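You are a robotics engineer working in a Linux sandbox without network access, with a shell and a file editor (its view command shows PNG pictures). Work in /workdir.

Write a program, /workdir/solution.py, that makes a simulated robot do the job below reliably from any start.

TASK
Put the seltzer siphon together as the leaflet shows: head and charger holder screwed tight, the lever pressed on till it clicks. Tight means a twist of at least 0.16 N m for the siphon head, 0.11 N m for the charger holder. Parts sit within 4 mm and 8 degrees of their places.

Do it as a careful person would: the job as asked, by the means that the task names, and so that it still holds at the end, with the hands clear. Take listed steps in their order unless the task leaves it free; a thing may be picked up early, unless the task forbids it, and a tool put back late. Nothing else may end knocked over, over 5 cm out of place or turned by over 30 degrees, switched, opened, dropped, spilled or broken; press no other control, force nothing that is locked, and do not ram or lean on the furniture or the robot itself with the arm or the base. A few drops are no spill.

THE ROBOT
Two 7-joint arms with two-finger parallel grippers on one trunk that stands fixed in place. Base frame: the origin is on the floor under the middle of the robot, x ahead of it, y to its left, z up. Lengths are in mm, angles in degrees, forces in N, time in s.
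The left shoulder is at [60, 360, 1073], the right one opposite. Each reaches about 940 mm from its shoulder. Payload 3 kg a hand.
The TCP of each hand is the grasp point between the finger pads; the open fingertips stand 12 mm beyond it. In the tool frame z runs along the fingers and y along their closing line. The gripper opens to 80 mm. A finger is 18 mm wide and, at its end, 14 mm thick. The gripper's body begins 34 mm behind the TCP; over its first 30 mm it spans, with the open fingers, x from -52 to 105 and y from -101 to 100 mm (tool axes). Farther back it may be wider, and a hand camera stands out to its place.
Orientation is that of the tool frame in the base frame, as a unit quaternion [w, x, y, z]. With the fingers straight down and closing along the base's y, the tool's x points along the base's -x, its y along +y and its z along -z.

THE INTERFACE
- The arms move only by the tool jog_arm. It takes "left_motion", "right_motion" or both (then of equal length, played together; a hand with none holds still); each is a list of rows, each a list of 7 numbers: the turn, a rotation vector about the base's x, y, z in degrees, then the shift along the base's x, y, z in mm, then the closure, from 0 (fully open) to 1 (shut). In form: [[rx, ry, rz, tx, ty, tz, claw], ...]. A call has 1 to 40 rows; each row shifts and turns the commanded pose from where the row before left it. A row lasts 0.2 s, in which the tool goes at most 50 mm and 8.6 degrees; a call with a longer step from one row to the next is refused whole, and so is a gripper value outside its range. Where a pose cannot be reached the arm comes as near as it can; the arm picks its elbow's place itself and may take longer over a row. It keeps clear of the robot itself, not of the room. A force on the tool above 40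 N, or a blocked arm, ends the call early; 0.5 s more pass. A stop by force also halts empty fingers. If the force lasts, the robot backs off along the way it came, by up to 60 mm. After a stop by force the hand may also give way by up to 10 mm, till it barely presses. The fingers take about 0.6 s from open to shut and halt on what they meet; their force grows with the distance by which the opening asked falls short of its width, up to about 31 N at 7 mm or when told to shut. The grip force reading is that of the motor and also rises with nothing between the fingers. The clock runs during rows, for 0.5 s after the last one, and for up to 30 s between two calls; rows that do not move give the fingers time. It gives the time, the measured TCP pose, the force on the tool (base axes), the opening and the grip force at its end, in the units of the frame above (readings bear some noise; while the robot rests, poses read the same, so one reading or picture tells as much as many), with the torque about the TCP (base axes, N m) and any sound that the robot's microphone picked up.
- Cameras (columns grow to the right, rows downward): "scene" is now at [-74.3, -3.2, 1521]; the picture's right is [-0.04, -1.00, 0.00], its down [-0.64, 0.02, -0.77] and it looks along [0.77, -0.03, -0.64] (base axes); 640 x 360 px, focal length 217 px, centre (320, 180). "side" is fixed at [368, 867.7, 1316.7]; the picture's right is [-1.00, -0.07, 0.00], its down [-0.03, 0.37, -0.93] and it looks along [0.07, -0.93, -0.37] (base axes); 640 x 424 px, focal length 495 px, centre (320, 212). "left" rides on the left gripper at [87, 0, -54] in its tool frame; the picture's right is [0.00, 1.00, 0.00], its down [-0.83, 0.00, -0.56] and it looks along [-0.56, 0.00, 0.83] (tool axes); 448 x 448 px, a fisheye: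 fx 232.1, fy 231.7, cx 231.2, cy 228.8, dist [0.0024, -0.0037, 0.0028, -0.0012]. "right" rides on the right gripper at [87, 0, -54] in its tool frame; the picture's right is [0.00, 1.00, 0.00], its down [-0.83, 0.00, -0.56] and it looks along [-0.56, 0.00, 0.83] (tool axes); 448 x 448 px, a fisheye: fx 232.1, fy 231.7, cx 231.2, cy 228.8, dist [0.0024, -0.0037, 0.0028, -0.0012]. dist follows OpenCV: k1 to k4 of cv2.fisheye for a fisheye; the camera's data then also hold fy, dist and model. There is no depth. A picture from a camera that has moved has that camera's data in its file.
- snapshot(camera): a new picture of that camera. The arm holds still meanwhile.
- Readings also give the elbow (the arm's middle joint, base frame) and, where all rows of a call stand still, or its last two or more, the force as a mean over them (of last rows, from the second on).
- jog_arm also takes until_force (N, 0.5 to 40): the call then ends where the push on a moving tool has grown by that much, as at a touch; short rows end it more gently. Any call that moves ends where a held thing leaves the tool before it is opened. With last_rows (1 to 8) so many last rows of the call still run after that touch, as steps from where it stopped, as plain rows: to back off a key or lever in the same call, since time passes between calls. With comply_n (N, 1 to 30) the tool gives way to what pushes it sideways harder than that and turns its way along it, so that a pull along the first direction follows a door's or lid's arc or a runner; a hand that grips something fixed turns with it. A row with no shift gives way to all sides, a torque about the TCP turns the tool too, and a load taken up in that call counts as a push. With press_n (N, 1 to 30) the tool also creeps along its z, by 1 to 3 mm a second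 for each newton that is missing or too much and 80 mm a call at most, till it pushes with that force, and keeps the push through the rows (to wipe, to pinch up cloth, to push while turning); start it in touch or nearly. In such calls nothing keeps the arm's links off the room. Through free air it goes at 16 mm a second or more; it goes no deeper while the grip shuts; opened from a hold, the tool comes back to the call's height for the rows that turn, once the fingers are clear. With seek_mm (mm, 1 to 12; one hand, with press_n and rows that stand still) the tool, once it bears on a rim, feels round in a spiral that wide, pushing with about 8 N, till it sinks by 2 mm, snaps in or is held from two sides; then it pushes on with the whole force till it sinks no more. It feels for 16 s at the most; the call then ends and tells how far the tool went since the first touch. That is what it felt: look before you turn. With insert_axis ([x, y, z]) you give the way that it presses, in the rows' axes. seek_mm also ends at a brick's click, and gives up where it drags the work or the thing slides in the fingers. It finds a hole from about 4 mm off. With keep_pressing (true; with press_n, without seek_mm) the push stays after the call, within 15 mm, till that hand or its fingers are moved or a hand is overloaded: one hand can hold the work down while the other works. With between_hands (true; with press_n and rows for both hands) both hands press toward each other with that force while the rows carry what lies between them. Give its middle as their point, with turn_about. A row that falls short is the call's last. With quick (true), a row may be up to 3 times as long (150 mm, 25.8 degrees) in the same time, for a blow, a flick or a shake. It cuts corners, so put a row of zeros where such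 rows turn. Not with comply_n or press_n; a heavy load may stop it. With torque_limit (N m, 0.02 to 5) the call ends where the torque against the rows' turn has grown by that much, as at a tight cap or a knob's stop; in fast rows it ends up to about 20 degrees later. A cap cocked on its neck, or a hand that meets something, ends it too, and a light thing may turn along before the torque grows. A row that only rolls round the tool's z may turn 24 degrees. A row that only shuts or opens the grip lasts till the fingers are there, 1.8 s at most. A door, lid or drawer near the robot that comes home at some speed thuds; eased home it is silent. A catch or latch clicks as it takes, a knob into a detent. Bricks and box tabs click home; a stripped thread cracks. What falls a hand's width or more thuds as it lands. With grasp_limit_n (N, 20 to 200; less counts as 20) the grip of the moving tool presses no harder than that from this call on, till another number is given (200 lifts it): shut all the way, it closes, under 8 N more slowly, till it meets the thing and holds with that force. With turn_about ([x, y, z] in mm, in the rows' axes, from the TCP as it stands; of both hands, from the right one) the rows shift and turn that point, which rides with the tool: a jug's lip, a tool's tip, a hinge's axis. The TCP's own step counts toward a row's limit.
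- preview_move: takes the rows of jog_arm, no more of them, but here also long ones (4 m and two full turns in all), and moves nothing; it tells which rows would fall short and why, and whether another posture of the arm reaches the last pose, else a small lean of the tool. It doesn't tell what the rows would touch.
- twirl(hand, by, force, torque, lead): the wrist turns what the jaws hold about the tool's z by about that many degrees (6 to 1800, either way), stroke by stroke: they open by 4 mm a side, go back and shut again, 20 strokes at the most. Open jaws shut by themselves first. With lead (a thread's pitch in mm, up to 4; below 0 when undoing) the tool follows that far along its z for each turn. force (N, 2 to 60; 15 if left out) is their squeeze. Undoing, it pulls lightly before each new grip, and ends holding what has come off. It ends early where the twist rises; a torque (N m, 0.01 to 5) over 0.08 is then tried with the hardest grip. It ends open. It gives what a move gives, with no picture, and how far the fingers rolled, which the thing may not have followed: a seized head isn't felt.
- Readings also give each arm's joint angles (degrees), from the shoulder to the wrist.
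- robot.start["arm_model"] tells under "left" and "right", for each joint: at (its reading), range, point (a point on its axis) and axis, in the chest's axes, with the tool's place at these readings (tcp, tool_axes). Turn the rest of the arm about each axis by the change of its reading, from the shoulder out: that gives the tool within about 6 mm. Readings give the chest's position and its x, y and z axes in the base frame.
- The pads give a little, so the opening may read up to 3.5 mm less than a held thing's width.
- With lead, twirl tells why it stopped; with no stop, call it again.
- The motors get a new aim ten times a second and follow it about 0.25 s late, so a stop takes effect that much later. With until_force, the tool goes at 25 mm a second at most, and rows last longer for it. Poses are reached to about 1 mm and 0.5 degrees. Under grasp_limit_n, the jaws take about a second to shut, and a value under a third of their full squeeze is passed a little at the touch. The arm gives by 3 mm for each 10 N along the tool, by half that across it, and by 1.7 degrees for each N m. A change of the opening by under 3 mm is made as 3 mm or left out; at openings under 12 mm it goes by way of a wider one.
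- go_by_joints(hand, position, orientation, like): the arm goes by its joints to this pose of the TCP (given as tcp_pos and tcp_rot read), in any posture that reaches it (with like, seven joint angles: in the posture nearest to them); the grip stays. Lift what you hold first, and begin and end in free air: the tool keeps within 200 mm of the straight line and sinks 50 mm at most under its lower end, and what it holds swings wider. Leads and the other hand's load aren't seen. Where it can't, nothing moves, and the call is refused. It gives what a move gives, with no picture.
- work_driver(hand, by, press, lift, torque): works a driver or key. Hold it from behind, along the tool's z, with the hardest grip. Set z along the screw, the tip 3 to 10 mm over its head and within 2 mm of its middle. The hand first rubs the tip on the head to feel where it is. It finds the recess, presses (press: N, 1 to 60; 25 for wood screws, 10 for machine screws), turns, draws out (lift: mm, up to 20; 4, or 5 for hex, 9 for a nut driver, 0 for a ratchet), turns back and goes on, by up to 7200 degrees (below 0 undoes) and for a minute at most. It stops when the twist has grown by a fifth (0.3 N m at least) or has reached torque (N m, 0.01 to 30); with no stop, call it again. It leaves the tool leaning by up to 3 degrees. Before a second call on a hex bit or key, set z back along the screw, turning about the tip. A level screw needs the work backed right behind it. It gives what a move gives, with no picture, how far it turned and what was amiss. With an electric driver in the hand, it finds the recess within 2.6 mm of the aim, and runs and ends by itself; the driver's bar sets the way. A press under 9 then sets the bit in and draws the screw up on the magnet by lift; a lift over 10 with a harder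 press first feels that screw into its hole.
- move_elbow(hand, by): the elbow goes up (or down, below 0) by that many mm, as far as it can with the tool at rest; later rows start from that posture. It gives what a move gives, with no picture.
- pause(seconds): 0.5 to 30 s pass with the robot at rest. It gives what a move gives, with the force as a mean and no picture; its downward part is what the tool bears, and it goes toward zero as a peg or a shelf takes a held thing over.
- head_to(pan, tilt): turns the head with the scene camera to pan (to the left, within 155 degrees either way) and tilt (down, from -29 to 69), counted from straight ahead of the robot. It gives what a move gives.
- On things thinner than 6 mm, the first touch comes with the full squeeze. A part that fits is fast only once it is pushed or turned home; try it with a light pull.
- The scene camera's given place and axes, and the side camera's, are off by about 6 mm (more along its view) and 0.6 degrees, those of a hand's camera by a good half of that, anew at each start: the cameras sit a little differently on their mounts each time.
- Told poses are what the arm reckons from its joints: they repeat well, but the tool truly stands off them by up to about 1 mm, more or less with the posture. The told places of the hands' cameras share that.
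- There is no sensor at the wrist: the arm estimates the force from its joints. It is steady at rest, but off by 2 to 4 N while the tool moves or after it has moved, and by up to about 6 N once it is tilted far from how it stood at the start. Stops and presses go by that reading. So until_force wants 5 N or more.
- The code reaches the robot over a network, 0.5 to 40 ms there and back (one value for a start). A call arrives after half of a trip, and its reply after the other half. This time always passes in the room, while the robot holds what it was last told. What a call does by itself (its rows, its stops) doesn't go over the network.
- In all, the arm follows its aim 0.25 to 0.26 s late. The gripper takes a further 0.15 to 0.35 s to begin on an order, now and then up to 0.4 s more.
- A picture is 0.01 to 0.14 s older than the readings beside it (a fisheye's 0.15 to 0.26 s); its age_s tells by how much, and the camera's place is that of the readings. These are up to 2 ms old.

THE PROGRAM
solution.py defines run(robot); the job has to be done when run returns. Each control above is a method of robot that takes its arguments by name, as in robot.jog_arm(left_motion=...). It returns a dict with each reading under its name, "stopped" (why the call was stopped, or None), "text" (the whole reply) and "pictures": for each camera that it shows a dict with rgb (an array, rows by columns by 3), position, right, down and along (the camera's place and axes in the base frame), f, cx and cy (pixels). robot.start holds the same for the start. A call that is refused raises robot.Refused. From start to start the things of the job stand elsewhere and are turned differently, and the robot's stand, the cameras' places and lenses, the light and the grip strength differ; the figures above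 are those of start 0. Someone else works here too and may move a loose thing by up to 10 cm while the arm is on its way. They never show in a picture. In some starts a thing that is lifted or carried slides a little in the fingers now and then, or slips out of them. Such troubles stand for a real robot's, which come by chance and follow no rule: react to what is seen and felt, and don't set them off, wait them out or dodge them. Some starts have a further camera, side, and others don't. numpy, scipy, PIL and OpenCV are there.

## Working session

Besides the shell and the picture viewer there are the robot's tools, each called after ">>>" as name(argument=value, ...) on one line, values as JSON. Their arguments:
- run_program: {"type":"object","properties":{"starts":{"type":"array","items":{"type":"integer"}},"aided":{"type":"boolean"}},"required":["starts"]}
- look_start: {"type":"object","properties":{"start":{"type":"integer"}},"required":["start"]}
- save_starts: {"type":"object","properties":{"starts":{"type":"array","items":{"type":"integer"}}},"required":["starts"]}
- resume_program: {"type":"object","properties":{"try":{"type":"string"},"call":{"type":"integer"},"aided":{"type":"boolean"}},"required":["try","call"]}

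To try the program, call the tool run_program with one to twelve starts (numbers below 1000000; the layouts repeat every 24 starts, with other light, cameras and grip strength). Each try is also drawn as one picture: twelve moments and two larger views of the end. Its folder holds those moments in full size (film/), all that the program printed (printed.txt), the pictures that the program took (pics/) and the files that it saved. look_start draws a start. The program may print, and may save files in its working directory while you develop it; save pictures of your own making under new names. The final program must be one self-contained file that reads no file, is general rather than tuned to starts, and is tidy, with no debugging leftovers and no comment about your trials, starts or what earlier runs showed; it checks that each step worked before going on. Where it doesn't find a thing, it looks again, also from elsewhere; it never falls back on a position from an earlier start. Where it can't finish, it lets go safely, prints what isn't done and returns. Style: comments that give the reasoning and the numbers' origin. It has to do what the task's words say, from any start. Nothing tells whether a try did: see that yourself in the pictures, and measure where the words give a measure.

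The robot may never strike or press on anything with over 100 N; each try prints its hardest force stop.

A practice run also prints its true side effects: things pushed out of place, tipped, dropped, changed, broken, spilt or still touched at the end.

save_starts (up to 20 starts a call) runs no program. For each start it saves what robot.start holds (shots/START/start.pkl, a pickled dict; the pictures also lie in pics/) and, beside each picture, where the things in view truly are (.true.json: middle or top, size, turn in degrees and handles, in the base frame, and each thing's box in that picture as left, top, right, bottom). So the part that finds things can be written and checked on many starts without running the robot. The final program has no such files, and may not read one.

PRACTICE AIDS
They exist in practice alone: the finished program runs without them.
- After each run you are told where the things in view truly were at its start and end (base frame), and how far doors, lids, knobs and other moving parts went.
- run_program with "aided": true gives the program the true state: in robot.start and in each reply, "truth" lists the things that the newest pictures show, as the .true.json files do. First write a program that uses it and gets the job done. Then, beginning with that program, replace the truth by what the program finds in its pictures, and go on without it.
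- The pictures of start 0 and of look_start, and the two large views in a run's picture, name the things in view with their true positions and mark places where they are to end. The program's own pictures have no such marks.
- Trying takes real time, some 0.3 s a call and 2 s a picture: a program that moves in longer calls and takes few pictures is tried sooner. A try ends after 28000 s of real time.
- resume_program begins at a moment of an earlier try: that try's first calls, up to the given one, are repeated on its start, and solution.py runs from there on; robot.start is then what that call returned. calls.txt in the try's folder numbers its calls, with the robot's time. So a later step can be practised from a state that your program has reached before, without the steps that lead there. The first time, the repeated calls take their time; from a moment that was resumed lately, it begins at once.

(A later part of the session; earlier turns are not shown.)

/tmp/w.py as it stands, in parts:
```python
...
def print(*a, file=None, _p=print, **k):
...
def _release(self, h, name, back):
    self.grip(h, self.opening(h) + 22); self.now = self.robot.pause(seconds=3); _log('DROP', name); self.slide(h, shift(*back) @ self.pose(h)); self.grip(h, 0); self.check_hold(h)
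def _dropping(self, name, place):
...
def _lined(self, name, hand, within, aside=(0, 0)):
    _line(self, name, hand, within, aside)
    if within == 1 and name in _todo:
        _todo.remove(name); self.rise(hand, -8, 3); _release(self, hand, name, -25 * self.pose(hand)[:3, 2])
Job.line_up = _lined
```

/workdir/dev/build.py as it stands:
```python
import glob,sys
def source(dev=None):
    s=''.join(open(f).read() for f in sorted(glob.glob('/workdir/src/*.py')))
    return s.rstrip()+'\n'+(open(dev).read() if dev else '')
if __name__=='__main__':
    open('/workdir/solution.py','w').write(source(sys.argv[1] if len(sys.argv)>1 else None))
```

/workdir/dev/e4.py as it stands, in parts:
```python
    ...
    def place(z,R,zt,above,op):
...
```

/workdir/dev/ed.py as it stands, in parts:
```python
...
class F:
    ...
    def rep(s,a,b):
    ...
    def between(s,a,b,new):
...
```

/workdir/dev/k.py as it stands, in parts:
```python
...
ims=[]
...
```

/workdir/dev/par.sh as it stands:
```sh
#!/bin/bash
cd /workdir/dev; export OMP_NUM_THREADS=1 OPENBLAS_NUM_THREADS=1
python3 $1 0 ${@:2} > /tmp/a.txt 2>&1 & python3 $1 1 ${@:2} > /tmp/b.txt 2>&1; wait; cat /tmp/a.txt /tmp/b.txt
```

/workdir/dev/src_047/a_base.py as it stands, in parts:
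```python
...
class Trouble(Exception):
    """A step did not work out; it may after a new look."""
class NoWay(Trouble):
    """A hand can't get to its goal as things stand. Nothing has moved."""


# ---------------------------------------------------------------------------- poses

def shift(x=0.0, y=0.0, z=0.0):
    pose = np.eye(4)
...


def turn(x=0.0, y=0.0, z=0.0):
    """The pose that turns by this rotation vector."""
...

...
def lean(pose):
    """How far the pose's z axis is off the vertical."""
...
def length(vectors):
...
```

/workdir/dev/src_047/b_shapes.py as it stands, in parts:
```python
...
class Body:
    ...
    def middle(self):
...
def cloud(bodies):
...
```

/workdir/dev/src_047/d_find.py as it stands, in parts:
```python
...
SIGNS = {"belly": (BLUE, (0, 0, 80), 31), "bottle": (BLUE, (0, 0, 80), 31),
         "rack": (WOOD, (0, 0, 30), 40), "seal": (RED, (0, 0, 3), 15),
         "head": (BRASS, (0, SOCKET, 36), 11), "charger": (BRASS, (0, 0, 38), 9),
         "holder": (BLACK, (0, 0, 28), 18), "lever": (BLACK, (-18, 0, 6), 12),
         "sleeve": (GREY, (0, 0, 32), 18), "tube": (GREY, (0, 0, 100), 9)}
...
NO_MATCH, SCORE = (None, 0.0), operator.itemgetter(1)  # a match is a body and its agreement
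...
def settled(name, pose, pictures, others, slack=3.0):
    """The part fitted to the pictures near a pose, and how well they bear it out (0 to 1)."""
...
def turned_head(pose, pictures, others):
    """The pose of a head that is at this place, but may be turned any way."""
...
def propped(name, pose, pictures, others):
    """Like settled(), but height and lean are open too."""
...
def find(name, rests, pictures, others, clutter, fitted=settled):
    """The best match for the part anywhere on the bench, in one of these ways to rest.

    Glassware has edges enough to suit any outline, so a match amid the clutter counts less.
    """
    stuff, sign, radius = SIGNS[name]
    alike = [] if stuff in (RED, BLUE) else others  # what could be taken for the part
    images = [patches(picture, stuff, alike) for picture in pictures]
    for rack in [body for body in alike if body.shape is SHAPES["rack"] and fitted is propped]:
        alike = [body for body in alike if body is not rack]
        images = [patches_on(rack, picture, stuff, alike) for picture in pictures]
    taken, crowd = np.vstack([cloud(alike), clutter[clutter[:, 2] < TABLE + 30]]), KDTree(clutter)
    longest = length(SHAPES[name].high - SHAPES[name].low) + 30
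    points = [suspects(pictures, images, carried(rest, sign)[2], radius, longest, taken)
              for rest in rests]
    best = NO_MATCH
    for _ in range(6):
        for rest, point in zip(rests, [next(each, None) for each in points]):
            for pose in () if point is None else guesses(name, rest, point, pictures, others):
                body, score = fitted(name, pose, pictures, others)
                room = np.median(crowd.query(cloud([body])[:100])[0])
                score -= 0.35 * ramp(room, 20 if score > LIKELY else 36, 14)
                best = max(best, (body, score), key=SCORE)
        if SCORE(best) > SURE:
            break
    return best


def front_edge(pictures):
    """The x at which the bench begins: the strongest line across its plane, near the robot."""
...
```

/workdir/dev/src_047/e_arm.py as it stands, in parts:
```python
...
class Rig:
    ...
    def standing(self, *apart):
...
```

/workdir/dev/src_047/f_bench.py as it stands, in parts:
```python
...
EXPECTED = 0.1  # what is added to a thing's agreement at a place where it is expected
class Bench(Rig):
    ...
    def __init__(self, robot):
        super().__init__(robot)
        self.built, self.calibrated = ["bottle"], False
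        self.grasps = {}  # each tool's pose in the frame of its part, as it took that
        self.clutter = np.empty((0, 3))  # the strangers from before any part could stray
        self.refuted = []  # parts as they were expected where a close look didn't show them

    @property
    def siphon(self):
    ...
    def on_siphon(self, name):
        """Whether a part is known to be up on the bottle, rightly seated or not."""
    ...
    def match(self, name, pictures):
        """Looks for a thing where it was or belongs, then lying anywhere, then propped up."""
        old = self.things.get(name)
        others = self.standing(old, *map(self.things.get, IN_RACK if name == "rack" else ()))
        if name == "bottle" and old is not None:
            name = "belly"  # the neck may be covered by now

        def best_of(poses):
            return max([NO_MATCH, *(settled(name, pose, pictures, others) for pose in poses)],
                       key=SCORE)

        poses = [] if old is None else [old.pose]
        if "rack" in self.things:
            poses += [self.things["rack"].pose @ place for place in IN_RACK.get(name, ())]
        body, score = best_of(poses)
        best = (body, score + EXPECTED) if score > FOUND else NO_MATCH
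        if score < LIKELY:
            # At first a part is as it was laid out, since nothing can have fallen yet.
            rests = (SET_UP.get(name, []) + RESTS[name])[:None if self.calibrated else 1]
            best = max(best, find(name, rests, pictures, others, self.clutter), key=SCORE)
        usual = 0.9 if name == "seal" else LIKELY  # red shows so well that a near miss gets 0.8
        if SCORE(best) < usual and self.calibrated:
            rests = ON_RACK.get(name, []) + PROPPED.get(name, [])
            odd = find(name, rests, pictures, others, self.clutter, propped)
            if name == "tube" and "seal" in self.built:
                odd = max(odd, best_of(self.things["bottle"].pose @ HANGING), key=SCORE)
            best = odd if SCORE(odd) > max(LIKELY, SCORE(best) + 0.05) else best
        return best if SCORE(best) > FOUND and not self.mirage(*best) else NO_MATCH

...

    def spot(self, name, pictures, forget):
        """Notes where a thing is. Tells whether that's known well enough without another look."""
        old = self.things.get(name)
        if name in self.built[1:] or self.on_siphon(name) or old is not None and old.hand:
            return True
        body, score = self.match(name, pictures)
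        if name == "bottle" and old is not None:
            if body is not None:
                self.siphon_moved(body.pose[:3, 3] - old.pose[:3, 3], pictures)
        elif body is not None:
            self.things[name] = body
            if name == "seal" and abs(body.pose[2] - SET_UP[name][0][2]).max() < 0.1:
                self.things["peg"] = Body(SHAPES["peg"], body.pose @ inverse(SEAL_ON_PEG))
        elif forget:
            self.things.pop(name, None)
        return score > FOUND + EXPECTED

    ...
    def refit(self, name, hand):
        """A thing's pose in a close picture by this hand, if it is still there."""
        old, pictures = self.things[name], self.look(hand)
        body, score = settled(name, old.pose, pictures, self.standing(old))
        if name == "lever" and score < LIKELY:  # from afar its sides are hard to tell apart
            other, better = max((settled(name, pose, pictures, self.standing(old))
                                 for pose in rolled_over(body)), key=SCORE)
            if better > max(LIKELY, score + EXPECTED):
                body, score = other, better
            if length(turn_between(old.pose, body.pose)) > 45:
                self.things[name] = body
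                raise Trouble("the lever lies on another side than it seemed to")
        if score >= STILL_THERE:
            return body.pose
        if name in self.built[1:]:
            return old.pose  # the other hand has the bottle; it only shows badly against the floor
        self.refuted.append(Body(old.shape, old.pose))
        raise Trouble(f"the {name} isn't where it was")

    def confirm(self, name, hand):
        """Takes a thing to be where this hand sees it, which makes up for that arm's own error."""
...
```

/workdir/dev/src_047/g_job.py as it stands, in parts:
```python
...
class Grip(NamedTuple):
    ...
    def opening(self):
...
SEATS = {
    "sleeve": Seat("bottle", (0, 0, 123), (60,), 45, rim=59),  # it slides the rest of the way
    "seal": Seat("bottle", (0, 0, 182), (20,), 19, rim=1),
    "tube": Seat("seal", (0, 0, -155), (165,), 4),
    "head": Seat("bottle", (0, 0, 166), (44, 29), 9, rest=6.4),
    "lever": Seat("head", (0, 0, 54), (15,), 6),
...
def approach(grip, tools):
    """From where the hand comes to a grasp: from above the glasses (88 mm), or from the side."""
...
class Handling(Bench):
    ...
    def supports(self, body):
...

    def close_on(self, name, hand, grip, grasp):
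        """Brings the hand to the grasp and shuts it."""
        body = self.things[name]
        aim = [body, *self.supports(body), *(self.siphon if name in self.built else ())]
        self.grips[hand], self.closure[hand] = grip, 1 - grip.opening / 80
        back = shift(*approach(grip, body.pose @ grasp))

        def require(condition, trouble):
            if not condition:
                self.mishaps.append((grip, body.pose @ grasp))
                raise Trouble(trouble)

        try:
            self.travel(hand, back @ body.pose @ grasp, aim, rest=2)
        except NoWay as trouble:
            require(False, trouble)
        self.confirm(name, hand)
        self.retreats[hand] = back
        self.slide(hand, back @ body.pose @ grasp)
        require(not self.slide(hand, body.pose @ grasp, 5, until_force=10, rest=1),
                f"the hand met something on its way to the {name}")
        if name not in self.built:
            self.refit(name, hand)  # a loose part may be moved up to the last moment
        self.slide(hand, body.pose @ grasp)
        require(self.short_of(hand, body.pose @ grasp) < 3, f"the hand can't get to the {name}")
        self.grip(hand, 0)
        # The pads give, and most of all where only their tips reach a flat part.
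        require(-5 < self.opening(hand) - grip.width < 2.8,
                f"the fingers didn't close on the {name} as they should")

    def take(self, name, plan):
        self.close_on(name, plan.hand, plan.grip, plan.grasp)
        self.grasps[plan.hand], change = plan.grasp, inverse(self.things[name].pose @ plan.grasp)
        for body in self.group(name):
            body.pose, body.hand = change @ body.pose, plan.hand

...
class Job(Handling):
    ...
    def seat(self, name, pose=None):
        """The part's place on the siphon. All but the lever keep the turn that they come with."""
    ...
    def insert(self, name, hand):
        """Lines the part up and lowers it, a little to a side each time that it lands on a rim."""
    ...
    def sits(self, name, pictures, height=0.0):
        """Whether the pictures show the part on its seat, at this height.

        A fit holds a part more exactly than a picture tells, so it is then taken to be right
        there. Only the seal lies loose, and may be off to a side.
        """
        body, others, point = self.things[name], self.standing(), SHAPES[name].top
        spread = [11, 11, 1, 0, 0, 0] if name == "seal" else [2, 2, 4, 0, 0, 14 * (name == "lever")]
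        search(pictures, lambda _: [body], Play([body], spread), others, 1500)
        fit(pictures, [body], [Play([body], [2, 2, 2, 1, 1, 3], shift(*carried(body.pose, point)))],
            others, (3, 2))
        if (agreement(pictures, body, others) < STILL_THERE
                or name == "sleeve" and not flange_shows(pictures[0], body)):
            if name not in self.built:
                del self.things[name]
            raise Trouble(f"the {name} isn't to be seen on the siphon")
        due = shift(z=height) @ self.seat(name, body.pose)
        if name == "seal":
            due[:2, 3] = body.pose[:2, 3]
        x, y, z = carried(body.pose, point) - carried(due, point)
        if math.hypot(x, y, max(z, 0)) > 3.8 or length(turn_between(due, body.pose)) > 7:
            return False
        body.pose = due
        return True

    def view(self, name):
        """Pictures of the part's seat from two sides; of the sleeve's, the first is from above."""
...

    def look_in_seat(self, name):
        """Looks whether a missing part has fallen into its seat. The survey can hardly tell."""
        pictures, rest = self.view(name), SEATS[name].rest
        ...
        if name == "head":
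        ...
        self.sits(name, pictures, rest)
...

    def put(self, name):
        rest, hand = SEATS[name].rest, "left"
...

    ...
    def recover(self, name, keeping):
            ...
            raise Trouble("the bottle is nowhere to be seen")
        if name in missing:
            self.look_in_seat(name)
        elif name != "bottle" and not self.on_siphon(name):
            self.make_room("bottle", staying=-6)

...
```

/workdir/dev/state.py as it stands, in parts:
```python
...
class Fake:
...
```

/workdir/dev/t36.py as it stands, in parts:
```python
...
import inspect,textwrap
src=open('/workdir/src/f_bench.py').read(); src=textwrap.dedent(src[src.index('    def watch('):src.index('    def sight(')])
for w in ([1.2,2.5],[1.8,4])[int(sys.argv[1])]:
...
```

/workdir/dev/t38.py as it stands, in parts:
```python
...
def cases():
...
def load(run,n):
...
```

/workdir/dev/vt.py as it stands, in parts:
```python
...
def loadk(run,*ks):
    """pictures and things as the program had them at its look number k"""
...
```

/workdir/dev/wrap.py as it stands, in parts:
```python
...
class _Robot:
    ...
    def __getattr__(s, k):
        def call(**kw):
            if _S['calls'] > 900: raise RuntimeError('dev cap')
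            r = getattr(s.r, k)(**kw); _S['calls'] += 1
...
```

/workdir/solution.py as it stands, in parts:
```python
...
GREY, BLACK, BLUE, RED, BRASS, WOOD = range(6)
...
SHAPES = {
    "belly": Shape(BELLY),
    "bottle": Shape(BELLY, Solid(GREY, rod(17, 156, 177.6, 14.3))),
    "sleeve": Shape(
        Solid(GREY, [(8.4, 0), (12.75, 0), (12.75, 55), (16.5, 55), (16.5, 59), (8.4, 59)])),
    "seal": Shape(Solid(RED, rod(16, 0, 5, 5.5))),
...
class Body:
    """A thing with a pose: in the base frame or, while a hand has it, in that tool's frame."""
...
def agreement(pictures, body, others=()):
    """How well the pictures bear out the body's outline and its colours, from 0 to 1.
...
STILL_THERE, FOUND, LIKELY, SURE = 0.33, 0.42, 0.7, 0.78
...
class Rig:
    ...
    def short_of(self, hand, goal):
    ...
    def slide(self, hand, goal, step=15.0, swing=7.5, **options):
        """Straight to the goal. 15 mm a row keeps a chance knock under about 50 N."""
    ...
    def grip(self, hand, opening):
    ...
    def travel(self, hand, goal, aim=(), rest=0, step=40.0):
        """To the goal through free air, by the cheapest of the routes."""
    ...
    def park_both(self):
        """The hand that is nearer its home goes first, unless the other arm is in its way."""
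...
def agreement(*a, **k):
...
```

```bash
cd /workdir; for s in 161 162 164 150; do echo == $s; grep -v "sight" runs/046_start$s/log.txt | sed -E 's/(bottle|rack|seal|peg|tube|head|holder|charger|lever)( err|@)[^;]*;? ?//g' | cut -c1-190 | tail -n +5 | head -22; done; cat dev/k2.py
```

```text
== 161
c33 t88  sank [] at [619.1 -39.9 900.7 -82.5   0.1   0.1] op 35.0
c36 t91  confirm k10 l 
c39 t99  confirm k11 l sleeve err[0.9 0.4 0.5] [0.92]
c44 t104 take sleeve left cost 3.4 at [825.8 -31.1 793.8 -56.9   0.2 -24.2] op 25.5 29.9
c48 t112 DROP sleeve
c50 t114 PRINT sleeve: the part has slipped out of the fingers
c75 t164 survey k20 missing [] edge 538.0 strangers 20903 sleeve err[-0.5 -0.7 -0.3] lean 86.1/86
c77 t197  confirm k21 l 
c81 t203 take bottle left cost 29.6 at [618.7 -39.5 900.4 -97.4   0.   -0.2] op 34.2 30.5
c84 t206    ! l stopped in row 7 (left hand): the force on the tool changed by as much as was asked; the commanded pose now li  F [-0.2, -1.4, -0.8] 
c84 t208  sank [] at [598.8  40.5 900.5 -97.1  -0.1   0.1] op 34.2
c87 t211  confirm k22 l 
c90 t228  confirm k23 r sleeve err[-0.3 -1.9 -0.3] lean 86.1/86 [0.73]
c95 t234    ! r stopped in row 1 (right hand): the arm was blocked (forearm on something outside); the commanded pose is now t  F [0.2, 0.2, 1.1] 
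c95 t235 take sleeve right cost 18.5 at [703.4 -46.7 749.9  99.8  -0.1  11.9] op 24.0 30.3
c108 t256 DROP sleeve
c110 t259 PRINT sleeve: the part has slipped out of the fingers
c158 t382 survey k42 missing [] edge 538.0 strangers 15950 sleeve err[ 178.6  265.8 -137.3] lean 86.1/0
c160 t415  confirm k43 l sleeve err[ 178.6  265.8 -137.3] lean 86.1/0 [0.14]
c160 t415 take sleeve left cost 17.8 at [787.5 312.3 838.   20.3  -0.2  12.2] op 51.0 0.1
c160 t415 PRINT sleeve: the sleeve isn't where it was
== 162
c33 t86  sank [] at [594.7  59.9 900.6 -95.8   0.1   0.1] op 34.1
c36 t89  confirm k10 l 
c39 t96  confirm k11 l sleeve err[0.4 0.6 0.5] [0.78]
c44 t102 take sleeve left cost 1.9 at [811.  190.4 793.6 -34.8   0.4 -23.7] op 24.4 35.3
c48 t109 DROP sleeve
c50 t112 PRINT sleeve: the part has slipped out of the fingers
c75 t160 survey k20 missing [] edge 534.0 strangers 14392 sleeve err[-4.9  8.3  0.5] lean 12.2/26
c77 t193  confirm k21 l sleeve err[-4.9  8.3  0.5] lean 12.2/26 [0.3]
c77 t193 take sleeve left cost 2.5 at [795.3 203.5 847.5   3.1  -0.1 -35.2] op 51.0 0.1
c77 t193 PRINT sleeve: the sleeve isn't where it was
c100 t237 survey k29 missing [] edge 534.0 strangers 14205 sleeve err[-4.9  8.3  0.5] lean 12.2/26
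c102 t270  confirm k30 l sleeve err[-4.9  8.3  0.5] lean 12.2/26 [0.32]
c102 t270 take sleeve left cost 2.5 at [795.6 203.3 847.9   2.9   0.1 -34.8] op 51.0 0.1
c102 t270 PRINT sleeve: the sleeve isn't where it was
c125 t314 survey k38 missing [] edge 534.0 strangers 14078 sleeve err[-4.8  8.4  0.5] lean 12.2/26
c127 t348  confirm k39 l sleeve err[-2.9  7.9  0.5] lean 12.2/26 [0.36]
c130 t351 take sleeve left cost 2.5 at [797.5 202.5 804.1   3.   -0.1 -35.2] op 51.0 0.0
c130 t351 PRINT sleeve: the sleeve isn't where it was
c154 t397 survey k48 missing [] edge 534.0 strangers 14303 sleeve err[-5.1  8.5  0.5] lean 12.2/26
c156 t430  confirm k49 l sleeve err[-5.1  8.5  0.5] lean 12.2/26 [0.31]
c156 t430 take sleeve left cost 2.5 at [795.8 203.4 847.9   3.1  -0.  -34.9] op 51.0 0.0
c156 t430 PRINT sleeve: the sleeve isn't where it was
== 164
c54 t131  sank [] at [599.   79.8 900.8 -88.7  -0.2   0.1] op 34.6
c57 t134  confirm k18 l 
c60 t140  confirm k19 l sleeve err[0.3 1.3 0.5] [0.91]
c65 t146 take sleeve left cost 2.1 at [809.7 210.6 793.7 -29.2  -0.3 -23.9] op 25.3 29.5
c69 t153 DROP sleeve
c71 t156 PRINT sleeve: the part has slipped out of the fingers
c96 t205 survey k28 missing [] edge 538.0 strangers 18612 sleeve err[ 1.   1.5 -0.3] lean 86.1/86
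c98 t238  confirm k29 l sleeve err[ 0.4  0.9 -0.3] lean 86.1/86 [0.86]
c103 t246 take sleeve left cost 15.2 at [776.5 292.3 749.3 -46.4   3.7  12.6] op 58.9 28.5
c106 t254    ! l stopped in row 11 (left hand): the force on the tool changed by as much as was asked; the commanded pose now l  F [0.5, -0.2, 1.9] 
c106 t256  sank [np.float64(-109.1)] at [ 597.1 -182.   749.   -89.6    4.    12.1] op 58.9
c111 t269  confirm k31 r sleeve err[ 1.1  0.5 -0.3] lean 86.1/86 [0.93]
c116 t276 take sleeve right cost 5.2 at [ 609.9 -183.5  748.7   -0.5    0.2   35. ] op 24.6 29.2
c129 t296 DROP sleeve
c131 t298 PRINT sleeve: the part has slipped out of the fingers
c179 t423 survey k50 missing [] edge 538.0 strangers 14715 sleeve err[152.4 431.  -88.9] lean 85.6/0
c181 t458  confirm k51 l sleeve err[152.4 431.  -88.9] lean 85.6/0 [0.3]
c181 t458 take sleeve left cost 6.3 at [ 758.2  521.3  843.2 -131.1    0.2  -23.8] op 50.9 0.0
c181 t458 PRINT sleeve: the sleeve isn't where it was
c204 t504 survey k59 missing [] edge 538.0 strangers 18409 sleeve err[145.8 426.  -88.9] lean 85.6/0
== 150
c33 t92  sank [] at [592.5 179.9 900.2 -22.3   0.  -11.9] op 34.7
c36 t95  confirm k10 r 
c39 t102  confirm k11 l sleeve err[-2.2  2.2  0.5] [0.88]
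c42 t106 take sleeve left cost 1.9 at [809.9 155.7 793.6 -48.9   0.2 -23.9] op 51.1 0.1
c42 t106 PRINT sleeve: the sleeve isn't where it was
c65 t150 survey k20 missing [] edge 534.0 strangers 19862 sleeve err[-1.1  0.7  0.5]; 
c67 t183  confirm k21 l sleeve err[-2.6  2.5  0.5] [0.89]
c72 t189 take sleeve left cost 2.0 at [809.7 155.7 794.1 -48.5   0.4 -24.1] op 24.5 30.8
c76 t196 DROP sleeve
c78 t199 PRINT sleeve: the part has slipped out of the fingers
c103 t247 survey k30 missing [] edge 534.0 strangers 20017 sleeve err[-0.8  0.1 -0.7] lean 86.0/86
c105 t281  confirm k31 l sleeve err[-0.4  0.9 -0.7] lean 86.0/86 [0.77]
c110 t287 take sleeve left cost 12.7 at [ 811.9  158.2  789.3 -118.8    0.4  -12. ] op 24.2 30.8
c113 t295    ! l stopped in row 12 (left hand): the force on the tool changed by as much as was asked; the commanded pose now l  F [-1.1, 3.7, 0.0] 
c113 t298  sank [np.float64(-116.7)] at [ 596.1 -199.2  773.8 -154.8    0.2   44. ] op 24.2
c137 t348 survey k40 missing [] edge 534.0 strangers 20096 sleeve err[-1.8 -0.1 -0.3] lean 86.1/86
c139 t380  confirm k41 r sleeve err[-2.3 -0.6 -0.3] lean 86.1/86 [0.92]
c144 t388 take sleeve right cost 7.2 at [ 611.6 -188.6  748.8   29.2    0.1   23.8] op 24.2 31.1
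c157 t407 DROP sleeve
c159 t409 PRINT sleeve: the part has slipped out of the fingers
# k2.py run:k:name[,name|all|raw] ...   like k.py but over several runs
from vt import *
ims=[]
for a in sys.argv[1:]:
    run,k,names=a.split(':'); pics,B,d=loadk(run.replace('s','_start'),int(k))
    for P in pics:
        bs=[B[n] for n in names.split(',') if n in B]
        kw=dict(centre=np.array([228,228]),half=228) if 'all' in names else {}
        ims.append(draw(P,bs or list(B.values()),B.values(),size=300,pad=1.5,text=a+' '+P.hand[0]+' '+str([round(float(agreement([P],b,B.values())),2) for b in bs]),**kw))
        if 'raw' in names: ims.append(draw(P,bs or list(B.values()),B.values(),size=300,pad=1.5,dots=False,**kw))
grid(ims,4)
```

```bash
cd /workdir/dev; python3 k2.py 046s162:13:sleeve,raw 046s162:14:sleeve,raw 046s162:15:sleeve,raw 046s162:21:sleeve,raw 046s150:11:sleeve,raw 046s150:12:sleeve,raw 046s161:43:sleeve,all 046s161:23:sleeve,all 046s160:51:head,all; grep -n "^9[2-6] " ../runs/046_start161/reads.txt | sed -E 's/left_[a-z_ ]+ (\[[^]]*\]|[-0-9.]+)//g' | cut -c1-420; grep "sight k5[0-9]\|sight k4[6-9]\|take head" ../runs/046_start160/log.txt | cut -c1-260
```

```text
69:92 jog_arm time 233.1         right_tcp_pos [704.4, -43.8, 750.6] right_tcp_rot [0.064, 0.761, -0.641, 0.079] right_contact_force [0.4, 0.7, 0.1] right_moment [-0.07, 0.08, 0.21] right_opening 51.0 right_grip_force 0.0 right_joint angles [21.1, 58.5, 9.6, 76.1, -24.9, 51.8, -56.9] right_elbow [346.2, -235.0, 1169.0] right joints allow a turn about the tool's z of [200.0, -160.0]
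70:94 jog_arm time 233.8         right_tcp_pos [704.0, -44.3, 750.5] right_tcp_rot [0.066, 0.761, -0.64, 0.081] right_contact_force [-0.3, 0.6, -1.2] right_moment [0.03, -0.14, 0.24] right_opening 51.0 right_grip_force 0.1 right_joint angles [21.3, 58.5, 9.3, 76.0, -25.1, 52.0, -56.7] right_elbow [346.0, -233.9, 1168.9] right joints allow a turn about the tool's z of [200.0, -160.0]
71:95 jog_arm time 235.2          right_tcp_pos [703.2, -45.4, 749.9] right_tcp_rot [0.066, 0.761, -0.641, 0.08] right_contact_force [0.2, 0.2, 1.1] right_mean force [-0.12, 1.11, -0.62] right_moment [0.12, -0.11, 0.3] right_opening 24.0 right_grip_force 30.3 right_joint angles [21.1, 58.3, 9.4, 76.3, -25.0, 51.9, -56.8] right_elbow [346.1, -235.0, 1169.8] right joints allow a turn about the tool's z of [200.0, -160.
72:96 jog_arm time 236.1         right_tcp_pos [703.4, -45.4, 764.6] right_tcp_rot [0.066, 0.761, -0.641, 0.08] right_contact_force [-0.2, 0.8, -1.1] right_moment [0.02, -0.14, -0.01] right_opening 24.0 right_grip_force 30.0 right_joint angles [20.9, 56.6, 9.7, 77.3, -24.8, 52.7, -57.0] right_elbow [342.8, -237.0, 1179.0] right joints allow a turn about the tool's z of [200.0, -160.0]
c183 t374 take head right cost 1.6 at [679.2 -46.5 761.4  63.3  -0.3 -24.1] op 46.3 30.5
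c188 t382  sight k48 bottle err[ 0.2  2.6 -0.2] | head err[-0.1  2.7  0.5] dyaw -0.8 slid [-0.1  0.4  1.1  0.5  0.2 -0.8] [0.9, 0.75, 0.82, 0.75, 0.82, 0.75, 0.82]
c192 t385  sight k49 bottle err[-0.1  2.3 -0.2] | head err[-0.1  2.4  1.1] dyaw -0.7 slid [-0.2  0.5  1.3  0.3 -0.1 -0.7] [0.91, 0.74, 0.82, 0.74, 0.82, 0.74, 0.82]
c196 t388  sight k50 bottle err[-0.1  2.7 -0.2] | head err[-0.3  2.7  1.5] dyaw -1.1 slid [-0.1  0.5  1.4  0.2 -0.4 -1.1] [0.9, 0.78, 0.84, 0.78, 0.84, 0.78, 0.84]
c206 t401  sight k51 bottle err[-0.7  2.1 -0.2] | head err[-4.3 -5.4 19.9] dyaw 2.0 lean 12.0/0 slid [  5.9  -6.9 -16.7  -8.8  -8.    1.4] [0.89, 0.01, 0.03, 0.0, 0.01, 0.34, 0.44, 0.0, 0.16, 0.17, 0.32, 0.05, 0.11, 0.31, 0.39, 0.0, 0.08, 0.38, 0.35]
c223 t446  sight k56 bottle err[-1.1  1.4 -0.2] | head err[-5.8 -0.9 21.4] dyaw 1.7 lean 0.8/3 slid [  7.5  -8.7 -16.1  -9.8  -8.7   2.5] [0.89, 0.25, 0.29, 0.0, 0.06, 0.0, 0.04, 0.04, 0.13, 0.34, 0.32, 0.02, 0.15, 0.23, 0.31, 0.0, 0.15, 0.22, 0.28]
c281 t610 take head left cost 1.1 at [616.2 180.2 762.1 -46.8  -0.5   0.2] op 46.3 30.0
```

View /workdir/dev/v.png

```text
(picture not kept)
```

```bash
cd /workdir/dev; cat > t57.py <<'EOF'
# last-moment look: score with the part there, and with the model put 35 mm aside
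from vt import *
idx=pickle.load(open('idx.pkl','rb')); out={}; rng=np.random.default_rng(0)
for i in [i for i in idx if i[2] in('refit','confirm') and not i[5]][int(sys.argv[1])::2]:
    P,B,d=loadk(i[0],i[1]); t=d['tools'][P[0].hand][:3,3]
    for n in SEATS:
        if n in B and n not in i[3] and length(cloud([B[n]])-t).min()<20 and n in i[4] and length(B[n].middle[:2]-i[4][n][:2])<(25 if n=='head' else 5):
            o=[b for k,b in B.items() if k!=n]
            out.setdefault(n,[]).append((settled(n,B[n].pose,P,o)[1],settled(n,shift(*turn(z=rng.uniform(0,360))[:3,0]*35)@B[n].pose,P,o)[1]))
for n in sorted(out): a=np.array(out[n]); print(n,len(a),np.percentile(a[:,0],(0,5,20,50)),np.percentile(a[:,1],(50,80,95,100)))
EOF
./par.sh t57.py | sort; cat > t58.py <<'EOF'
from state import *
for run,k in (('046_start162',20),('046_start162',29),('046_start150',30),('046_start157',20),('046_start163',20),('046_start159',20)):
    P,B,d=loadk(run,*range(k-7,k+1)); J=Job(Fake()); J.things=B; J.calibrated=True; J.clutter=loadk(run,9)[2]['strangers'].astype(float); B.pop('sleeve',None)
    tr=loadk(run,k-6)[2]['truth'].get('sleeve'); t=time.time()
    b,s=J.match('sleeve',P); print(run,tr and (tr['centre'],tr['tilt']),b.middle,round(lean(b.pose)),round(s,2),'%.0fs'%(time.time()-t))
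    for _ in range(3): b,s=propped('sleeve',b.pose,P,J.standing()); print('   ',b.middle,round(lean(b.pose)),round(s,2))
for k in (23,25,26): print({n:t['centre'] for n,t in loadk('046_start161',k)[2]['truth'].items()})
EOF
python3 t58.py
```

```text
charger 16 [0.72 0.84 0.94 0.96] [0.   0.12 0.18 0.21]
charger 40 [0.65 0.83 0.91 0.97] [0.   0.08 0.14 0.17]
head 10 [0.7  0.73 0.77 0.84] [0.   0.04 0.11 0.11]
head 42 [0.67 0.73 0.8  0.85] [0.02 0.12 0.22 0.26]
holder 17 [0.56 0.61 0.73 0.81] [0.11 0.25 0.27 0.29]
holder 45 [0.54 0.67 0.74 0.84] [0.09 0.18 0.31 0.38]
lever 26 [0.28 0.49 0.61 0.8 ] [0.07 0.16 0.26 0.28]
lever 45 [0.43 0.54 0.67 0.8 ] [0.07 0.16 0.28 0.46]
seal 22 [0.97 0.97 0.97 0.98] [0.   0.02 0.07 0.08]
seal 58 [0.71 0.96 0.97 0.98] [0.   0.01 0.07 0.12]
sleeve 16 [0.79 0.82 0.91 0.95] [0.33 0.44 0.49 0.58]
sleeve 41 [0.38 0.53 0.78 0.89] [0.35 0.5  0.55 0.56]
tube 16 [0.67 0.7  0.79 0.84] [0.22 0.3  0.36 0.38]
tube 53 [0.64 0.7  0.77 0.83] [0.18 0.27 0.38 0.44]
046_start162 ([805.0, 195.0, 789.0], 26) [804.92 194.35 788.59] 26 0.89 12s
    [804.61 193.25 789.82] 27 0.93
    [804.74 193.5  789.75] 27 0.93
    [804.79 193.56 789.74] 27 0.92
046_start162 ([805.0, 195.0, 789.0], 26) [804.79 194.52 788.07] 25 0.87 12s
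    [804.39 194.01 789.84] 27 0.91
    [804.33 193.93 789.71] 26 0.92
    [804.36 193.79 789.89] 27 0.91
046_start150 ([806.0, 147.0, 785.0], 86) [804.47 147.82 784.02] 86 0.75 43s
    [805.06 148.02 783.11] 85 0.76
    [804.57 147.76 783.75] 86 0.74
    [805.07 148.02 783.06] 85 0.76
046_start157 ([665.0, 205.0, 745.0], 86) [665.12 204.52 744.73] 86 0.78 5s
    [664.83 204.53 743.74] 87 0.77
    [664.82 204.58 743.62] 88 0.77
    [664.85 204.58 743.66] 88 0.77
046_start163 ([820.0, 148.0, 799.0], 0) [821.58 147.89 799.13] 1 0.92 31s
    [821.6  147.89 799.11] 1 0.92
    [821.61 147.89 799.1 ] 1 0.92
    [821.61 147.89 799.1 ] 1 0.92
046_start159 ([846.0, 278.0, 782.0], 90) [853.97 282.05 773.25] 117 0.78 11s
    [849.7  279.8  777.83] 111 0.75
    [850.36 280.26 777.32] 110 0.77
    [847.28 278.25 779.75] 111 0.71
{'bottle': [598.0, 42.0, 819.0], 'sleeve': [706.0, -55.0, 745.0], 'seal': [672.0, -161.0, 752.0], 'tube': [829.0, -87.0, 825.0], 'charger': [806.0, 62.0, 762.0], 'head': [800.0, -602.0, 762.0], 'lever': [766.0, -170.0, 738.0], 'holder': [752.0, -266.0, 746.0]}
{'bottle': [598.0, 42.0, 819.0], 'sleeve': [599.0, 44.0, 962.0], 'seal': [672.0, -161.0, 752.0], 'tube': [829.0, -87.0, 825.0], 'charger': [806.0, 62.0, 762.0], 'head': [800.0, -602.0, 762.0], 'lever': [766.0, -170.0, 738.0], 'holder': [752.0, -266.0, 746.0]}
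{'bottle': [598.0, 42.0, 819.0], 'sleeve': [598.0, 42.0, 943.0], 'seal': [672.0, -161.0, 752.0], 'tube': [829.0, -87.0, 825.0], 'charger': [806.0, 62.0, 762.0], 'head': [800.0, -602.0, 762.0], 'lever': [766.0, -170.0, 738.0], 'holder': [752.0, -266.0, 746.0]}
```

```bash
cd /workdir; cat > /tmp/e.py <<'EOF'
import sys; sys.path.insert(0,'dev')
from ed import F
with F('src/a_base.py') as f:
    f.rep('''Nothing has moved."""
''','''Nothing has moved."""


class Gone(Trouble):
    """A close look doesn't show a thing where it was."""
''')
with F('src/d_find.py') as f:
    f.rep('''        if SCORE(best) > SURE:
            break
    return best
''','''        if SCORE(best) > SURE:
            break
    for _ in range(2 if fitted is propped and SCORE(best) > LIKELY else 0):  # a lean settles slowly
        best = max(best, propped(name, best[0].pose, pictures, others), key=SCORE)
    return best
''')
with F('src/f_bench.py') as f:
    f.rep('''where a close look didn't show them
''','''where a close look didn't show them
        self.scores = {}  # how well the last survey bore each thing out
''')
    f.rep("poses = [] if old is None else [old.pose]","poses = [] if old is None or self.refutals(old) else [old.pose]")
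    f.between('''        return best if SCORE(best) > FOUND and not self.mirage''','''    def spot(''','''        body, score = best
        # A weak match doesn't count where it has turned out to be something else before.
        return best if score > LIKELY or score > FOUND and not self.refutals(body) else NO_MATCH

    def refutals(self, body):
        """How often a close look has failed to show the thing at about this place."""
        return sum(length(old.middle - body.middle) < 12
                   for old in self.refuted if old.shape is body.shape)

''')
    f.rep('''old is not None and old.hand:
            return True
        body, score = self.match(name, pictures)
''','''old is not None and old.hand:
            self.scores[name] = 1.0
            return True
        body, self.scores[name] = self.match(name, pictures)
''')
    f.rep("        return score > FOUND + EXPECTED","        return self.scores[name] > FOUND + EXPECTED")
    f.rep('''raise Trouble(f"the {name} isn't where it was")''','''raise Gone(f"the {name} isn't where it was")''')
with F('src/g_job.py') as f:
    f.between('''    def close_on(''','''    def take(''','''    def close_on(self, name, hand, grip, grasp):
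        """Brings the hand to the grasp and shuts it. A grasp that fails is avoided from then on."""
        body = self.things[name]
        try:
            self.reach_for(name, hand, grip, grasp)
            self.grip(hand, 0)
            # The pads give, and most of all where only their tips reach a flat part.
            if not -5 < self.opening(hand) - grip.width < 2.8:
                raise Trouble(f"the fingers didn't close on the {name} as they should")
        except Trouble as trouble:
            if not isinstance(trouble, Gone) or self.refutals(body) > 1:  # else it has been moved
                self.mishaps.append((grip, body.pose @ grasp))
            raise

    def reach_for(self, name, hand, grip, grasp):
        """Looks at the thing from close by, then feels its way to the grasp."""
        body = self.things[name]
        aim = [body, *self.supports(body), *(self.siphon if name in self.built else ())]
        self.grips[hand], self.closure[hand] = grip, 1 - grip.opening / 80
        back = shift(*approach(grip, body.pose @ grasp))
        self.travel(hand, back @ body.pose @ grasp, aim, rest=2)
        self.confirm(name, hand)
        self.retreats[hand] = back
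        self.slide(hand, back @ body.pose @ grasp)
        if self.slide(hand, body.pose @ grasp, 5, until_force=10, rest=1):
            raise Trouble(f"the hand met something on its way to the {name}")
        if name not in self.built:
            self.refit(name, hand)  # a loose part may be moved up to the last moment
        self.slide(hand, body.pose @ grasp)
        if self.short_of(hand, body.pose @ grasp) > 3:
            raise Trouble(f"the hand can't get to the {name}")

''')
    f.between('''    def look_in_seat(''','''    def put(self''','''    def in_seat(self, name):
        """Looks whether a part has fallen into its seat, which the survey can hardly tell."""
        pictures, rest, known = self.view(name), SEATS[name].rest, dict(self.things)
        self.park_both()
        body = self.things[name] = Body(SHAPES[name], shift(z=rest) @ self.seat(name))
        if name == "head":
            body.pose = turned_head(body.pose, pictures, [])
        with contextlib.suppress(Gone):
            self.sits(name, pictures, rest)
            # In one picture, what is behind an empty seat can pass for a slim part of its colour.
            if name not in ("tube", "charger") or all(
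                    agreement([picture], body, self.standing()) > FOUND for picture in pictures):
                return True
        self.things = known
        return False

''')
    f.rep('''raise Trouble(f"the {name} isn't to be seen on the siphon")''','''raise Gone(f"the {name} isn't to be seen on the siphon")''')
    f.rep('''        if name in missing:
            self.look_in_seat(name)
        elif name != "bottle" and not self.on_siphon(name):
''','''        # A weak match for a grey part may be no more than the glint of a glass.
        if name in missing or SIGNS[name][0] == GREY and self.scores[name] < SURE:
            if not self.in_seat(name) and name in missing:
                raise Trouble(f"the {name} is nowhere to be seen")
        if name != "bottle" and not self.on_siphon(name):
''')
EOF
python3 /tmp/e.py; python3 dev/build.py; awk 'length>100' solution.py; python3 -m pyflakes solution.py 2>&1 | head; grep -n "mirage" solution.py; cd dev; python3 t58.py | grep start; (time ./par.sh t40.py) 2>&1 | cut -c1-150 | grep "MISS\| E[0-9]\|?\|real\|Error"
```

```text
python3.13: No module named pyflakes
046_start162 ([805.0, 195.0, 789.0], 26) [804.61 193.25 789.82] 27 0.93 12s
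046_start162 ([805.0, 195.0, 789.0], 26) [804.33 193.93 789.71] 26 0.92 12s
046_start150 ([806.0, 147.0, 785.0], 86) [805.06 148.02 783.11] 85 0.76 41s
046_start157 ([665.0, 205.0, 745.0], 86) [665.12 204.52 744.73] 86 0.78 5s
046_start163 ([820.0, 148.0, 799.0], 0) [821.58 147.89 799.13] 1 0.92 29s
046_start159 ([846.0, 278.0, 782.0], 90) [853.97 282.05 773.25] 117 0.78 11s
0_start139 46 bot 1.00 rac 0.93 [826. 127.] sea 0.96 E5 tub 0.71 hea 0.82 hol 1.08 cha 1.06 lev 0.99 8s
1_start10 12 bot 0.85 rac 1.01 sea 0.96 E4 tub 0.87 sle 0.98 hea 0.81 hol MISS cha 1.03 lev 1.03 15s
1_start4 14 bot 0.90 rac 0.97 sea 0.88 tub 0.82 sle 1.03 hea 0.81 hol 1.07 cha 1.03 lev 0.64 E4 51s
1_start8 14 bot 0.93 rac 0.86 sea 0.97 tub 0.79 sle 1.07 hea MISS hol 0.96 cha 1.06 lev 0.97 19s
1_start5 14 bot 0.78 rac 1.01 sea 0.95 tub 0.77 sle 1.03 hea 0.56 E4 hol 0.99 cha 0.87 lev 0.99 21s
real	5m0.605s
```

```bash
cd /workdir/dev; python3 - <<'EOF'
import sys; sys.argv=['x','0']
from t38 import *
for r,n,_ in cases():
    if (r.endswith('1_start10') and n==12) or (r.endswith('1_start8') and n==14):
        pics,B,T,d=load(r,n); print(r,n,{k:(T[k]['centre'] if k in T else None, B[k].middle if k in B else None) for k in ('holder','head')})
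EOF
cd ..; sed -i 's/self.slide(h, shift(\*back) @ self.pose(h)); self.grip(h, 0)/self.slide(h, shift(*back) @ self.pose(h)); self.grip(h, 0)/; s/-25 \* self.pose/-60 * self.pose/' dev/drop5.py; cat dev/wrap.py dev/drop5.py > /tmp/w.py; sed -i "s/> 900: raise/> 1200: raise/" /tmp/w.py; python3 dev/build.py /tmp/w.py; python3 -c "import solution"; cp -r src dev/src_048
```

```text
041_start8 14 {'holder': (None, array([ 775.85, -113.21,  745.6 ])), 'head': (None, None)}
041_start8 14 {'holder': (None, array([ 775.85, -113.21,  745.6 ])), 'head': (None, None)}
041_start8 14 {'holder': (None, array([ 775.85, -113.21,  745.6 ])), 'head': (None, None)}
041_start10 12 {'holder': ([408.0, 245.0, 16.0], None), 'head': ([760.0, -408.0, 762.0], array([ 762.31, -408.3 ,  761.75]))}
041_start10 12 {'holder': ([408.0, 245.0, 16.0], None), 'head': ([760.0, -408.0, 762.0], array([ 762.31, -408.3 ,  761.75]))}
```

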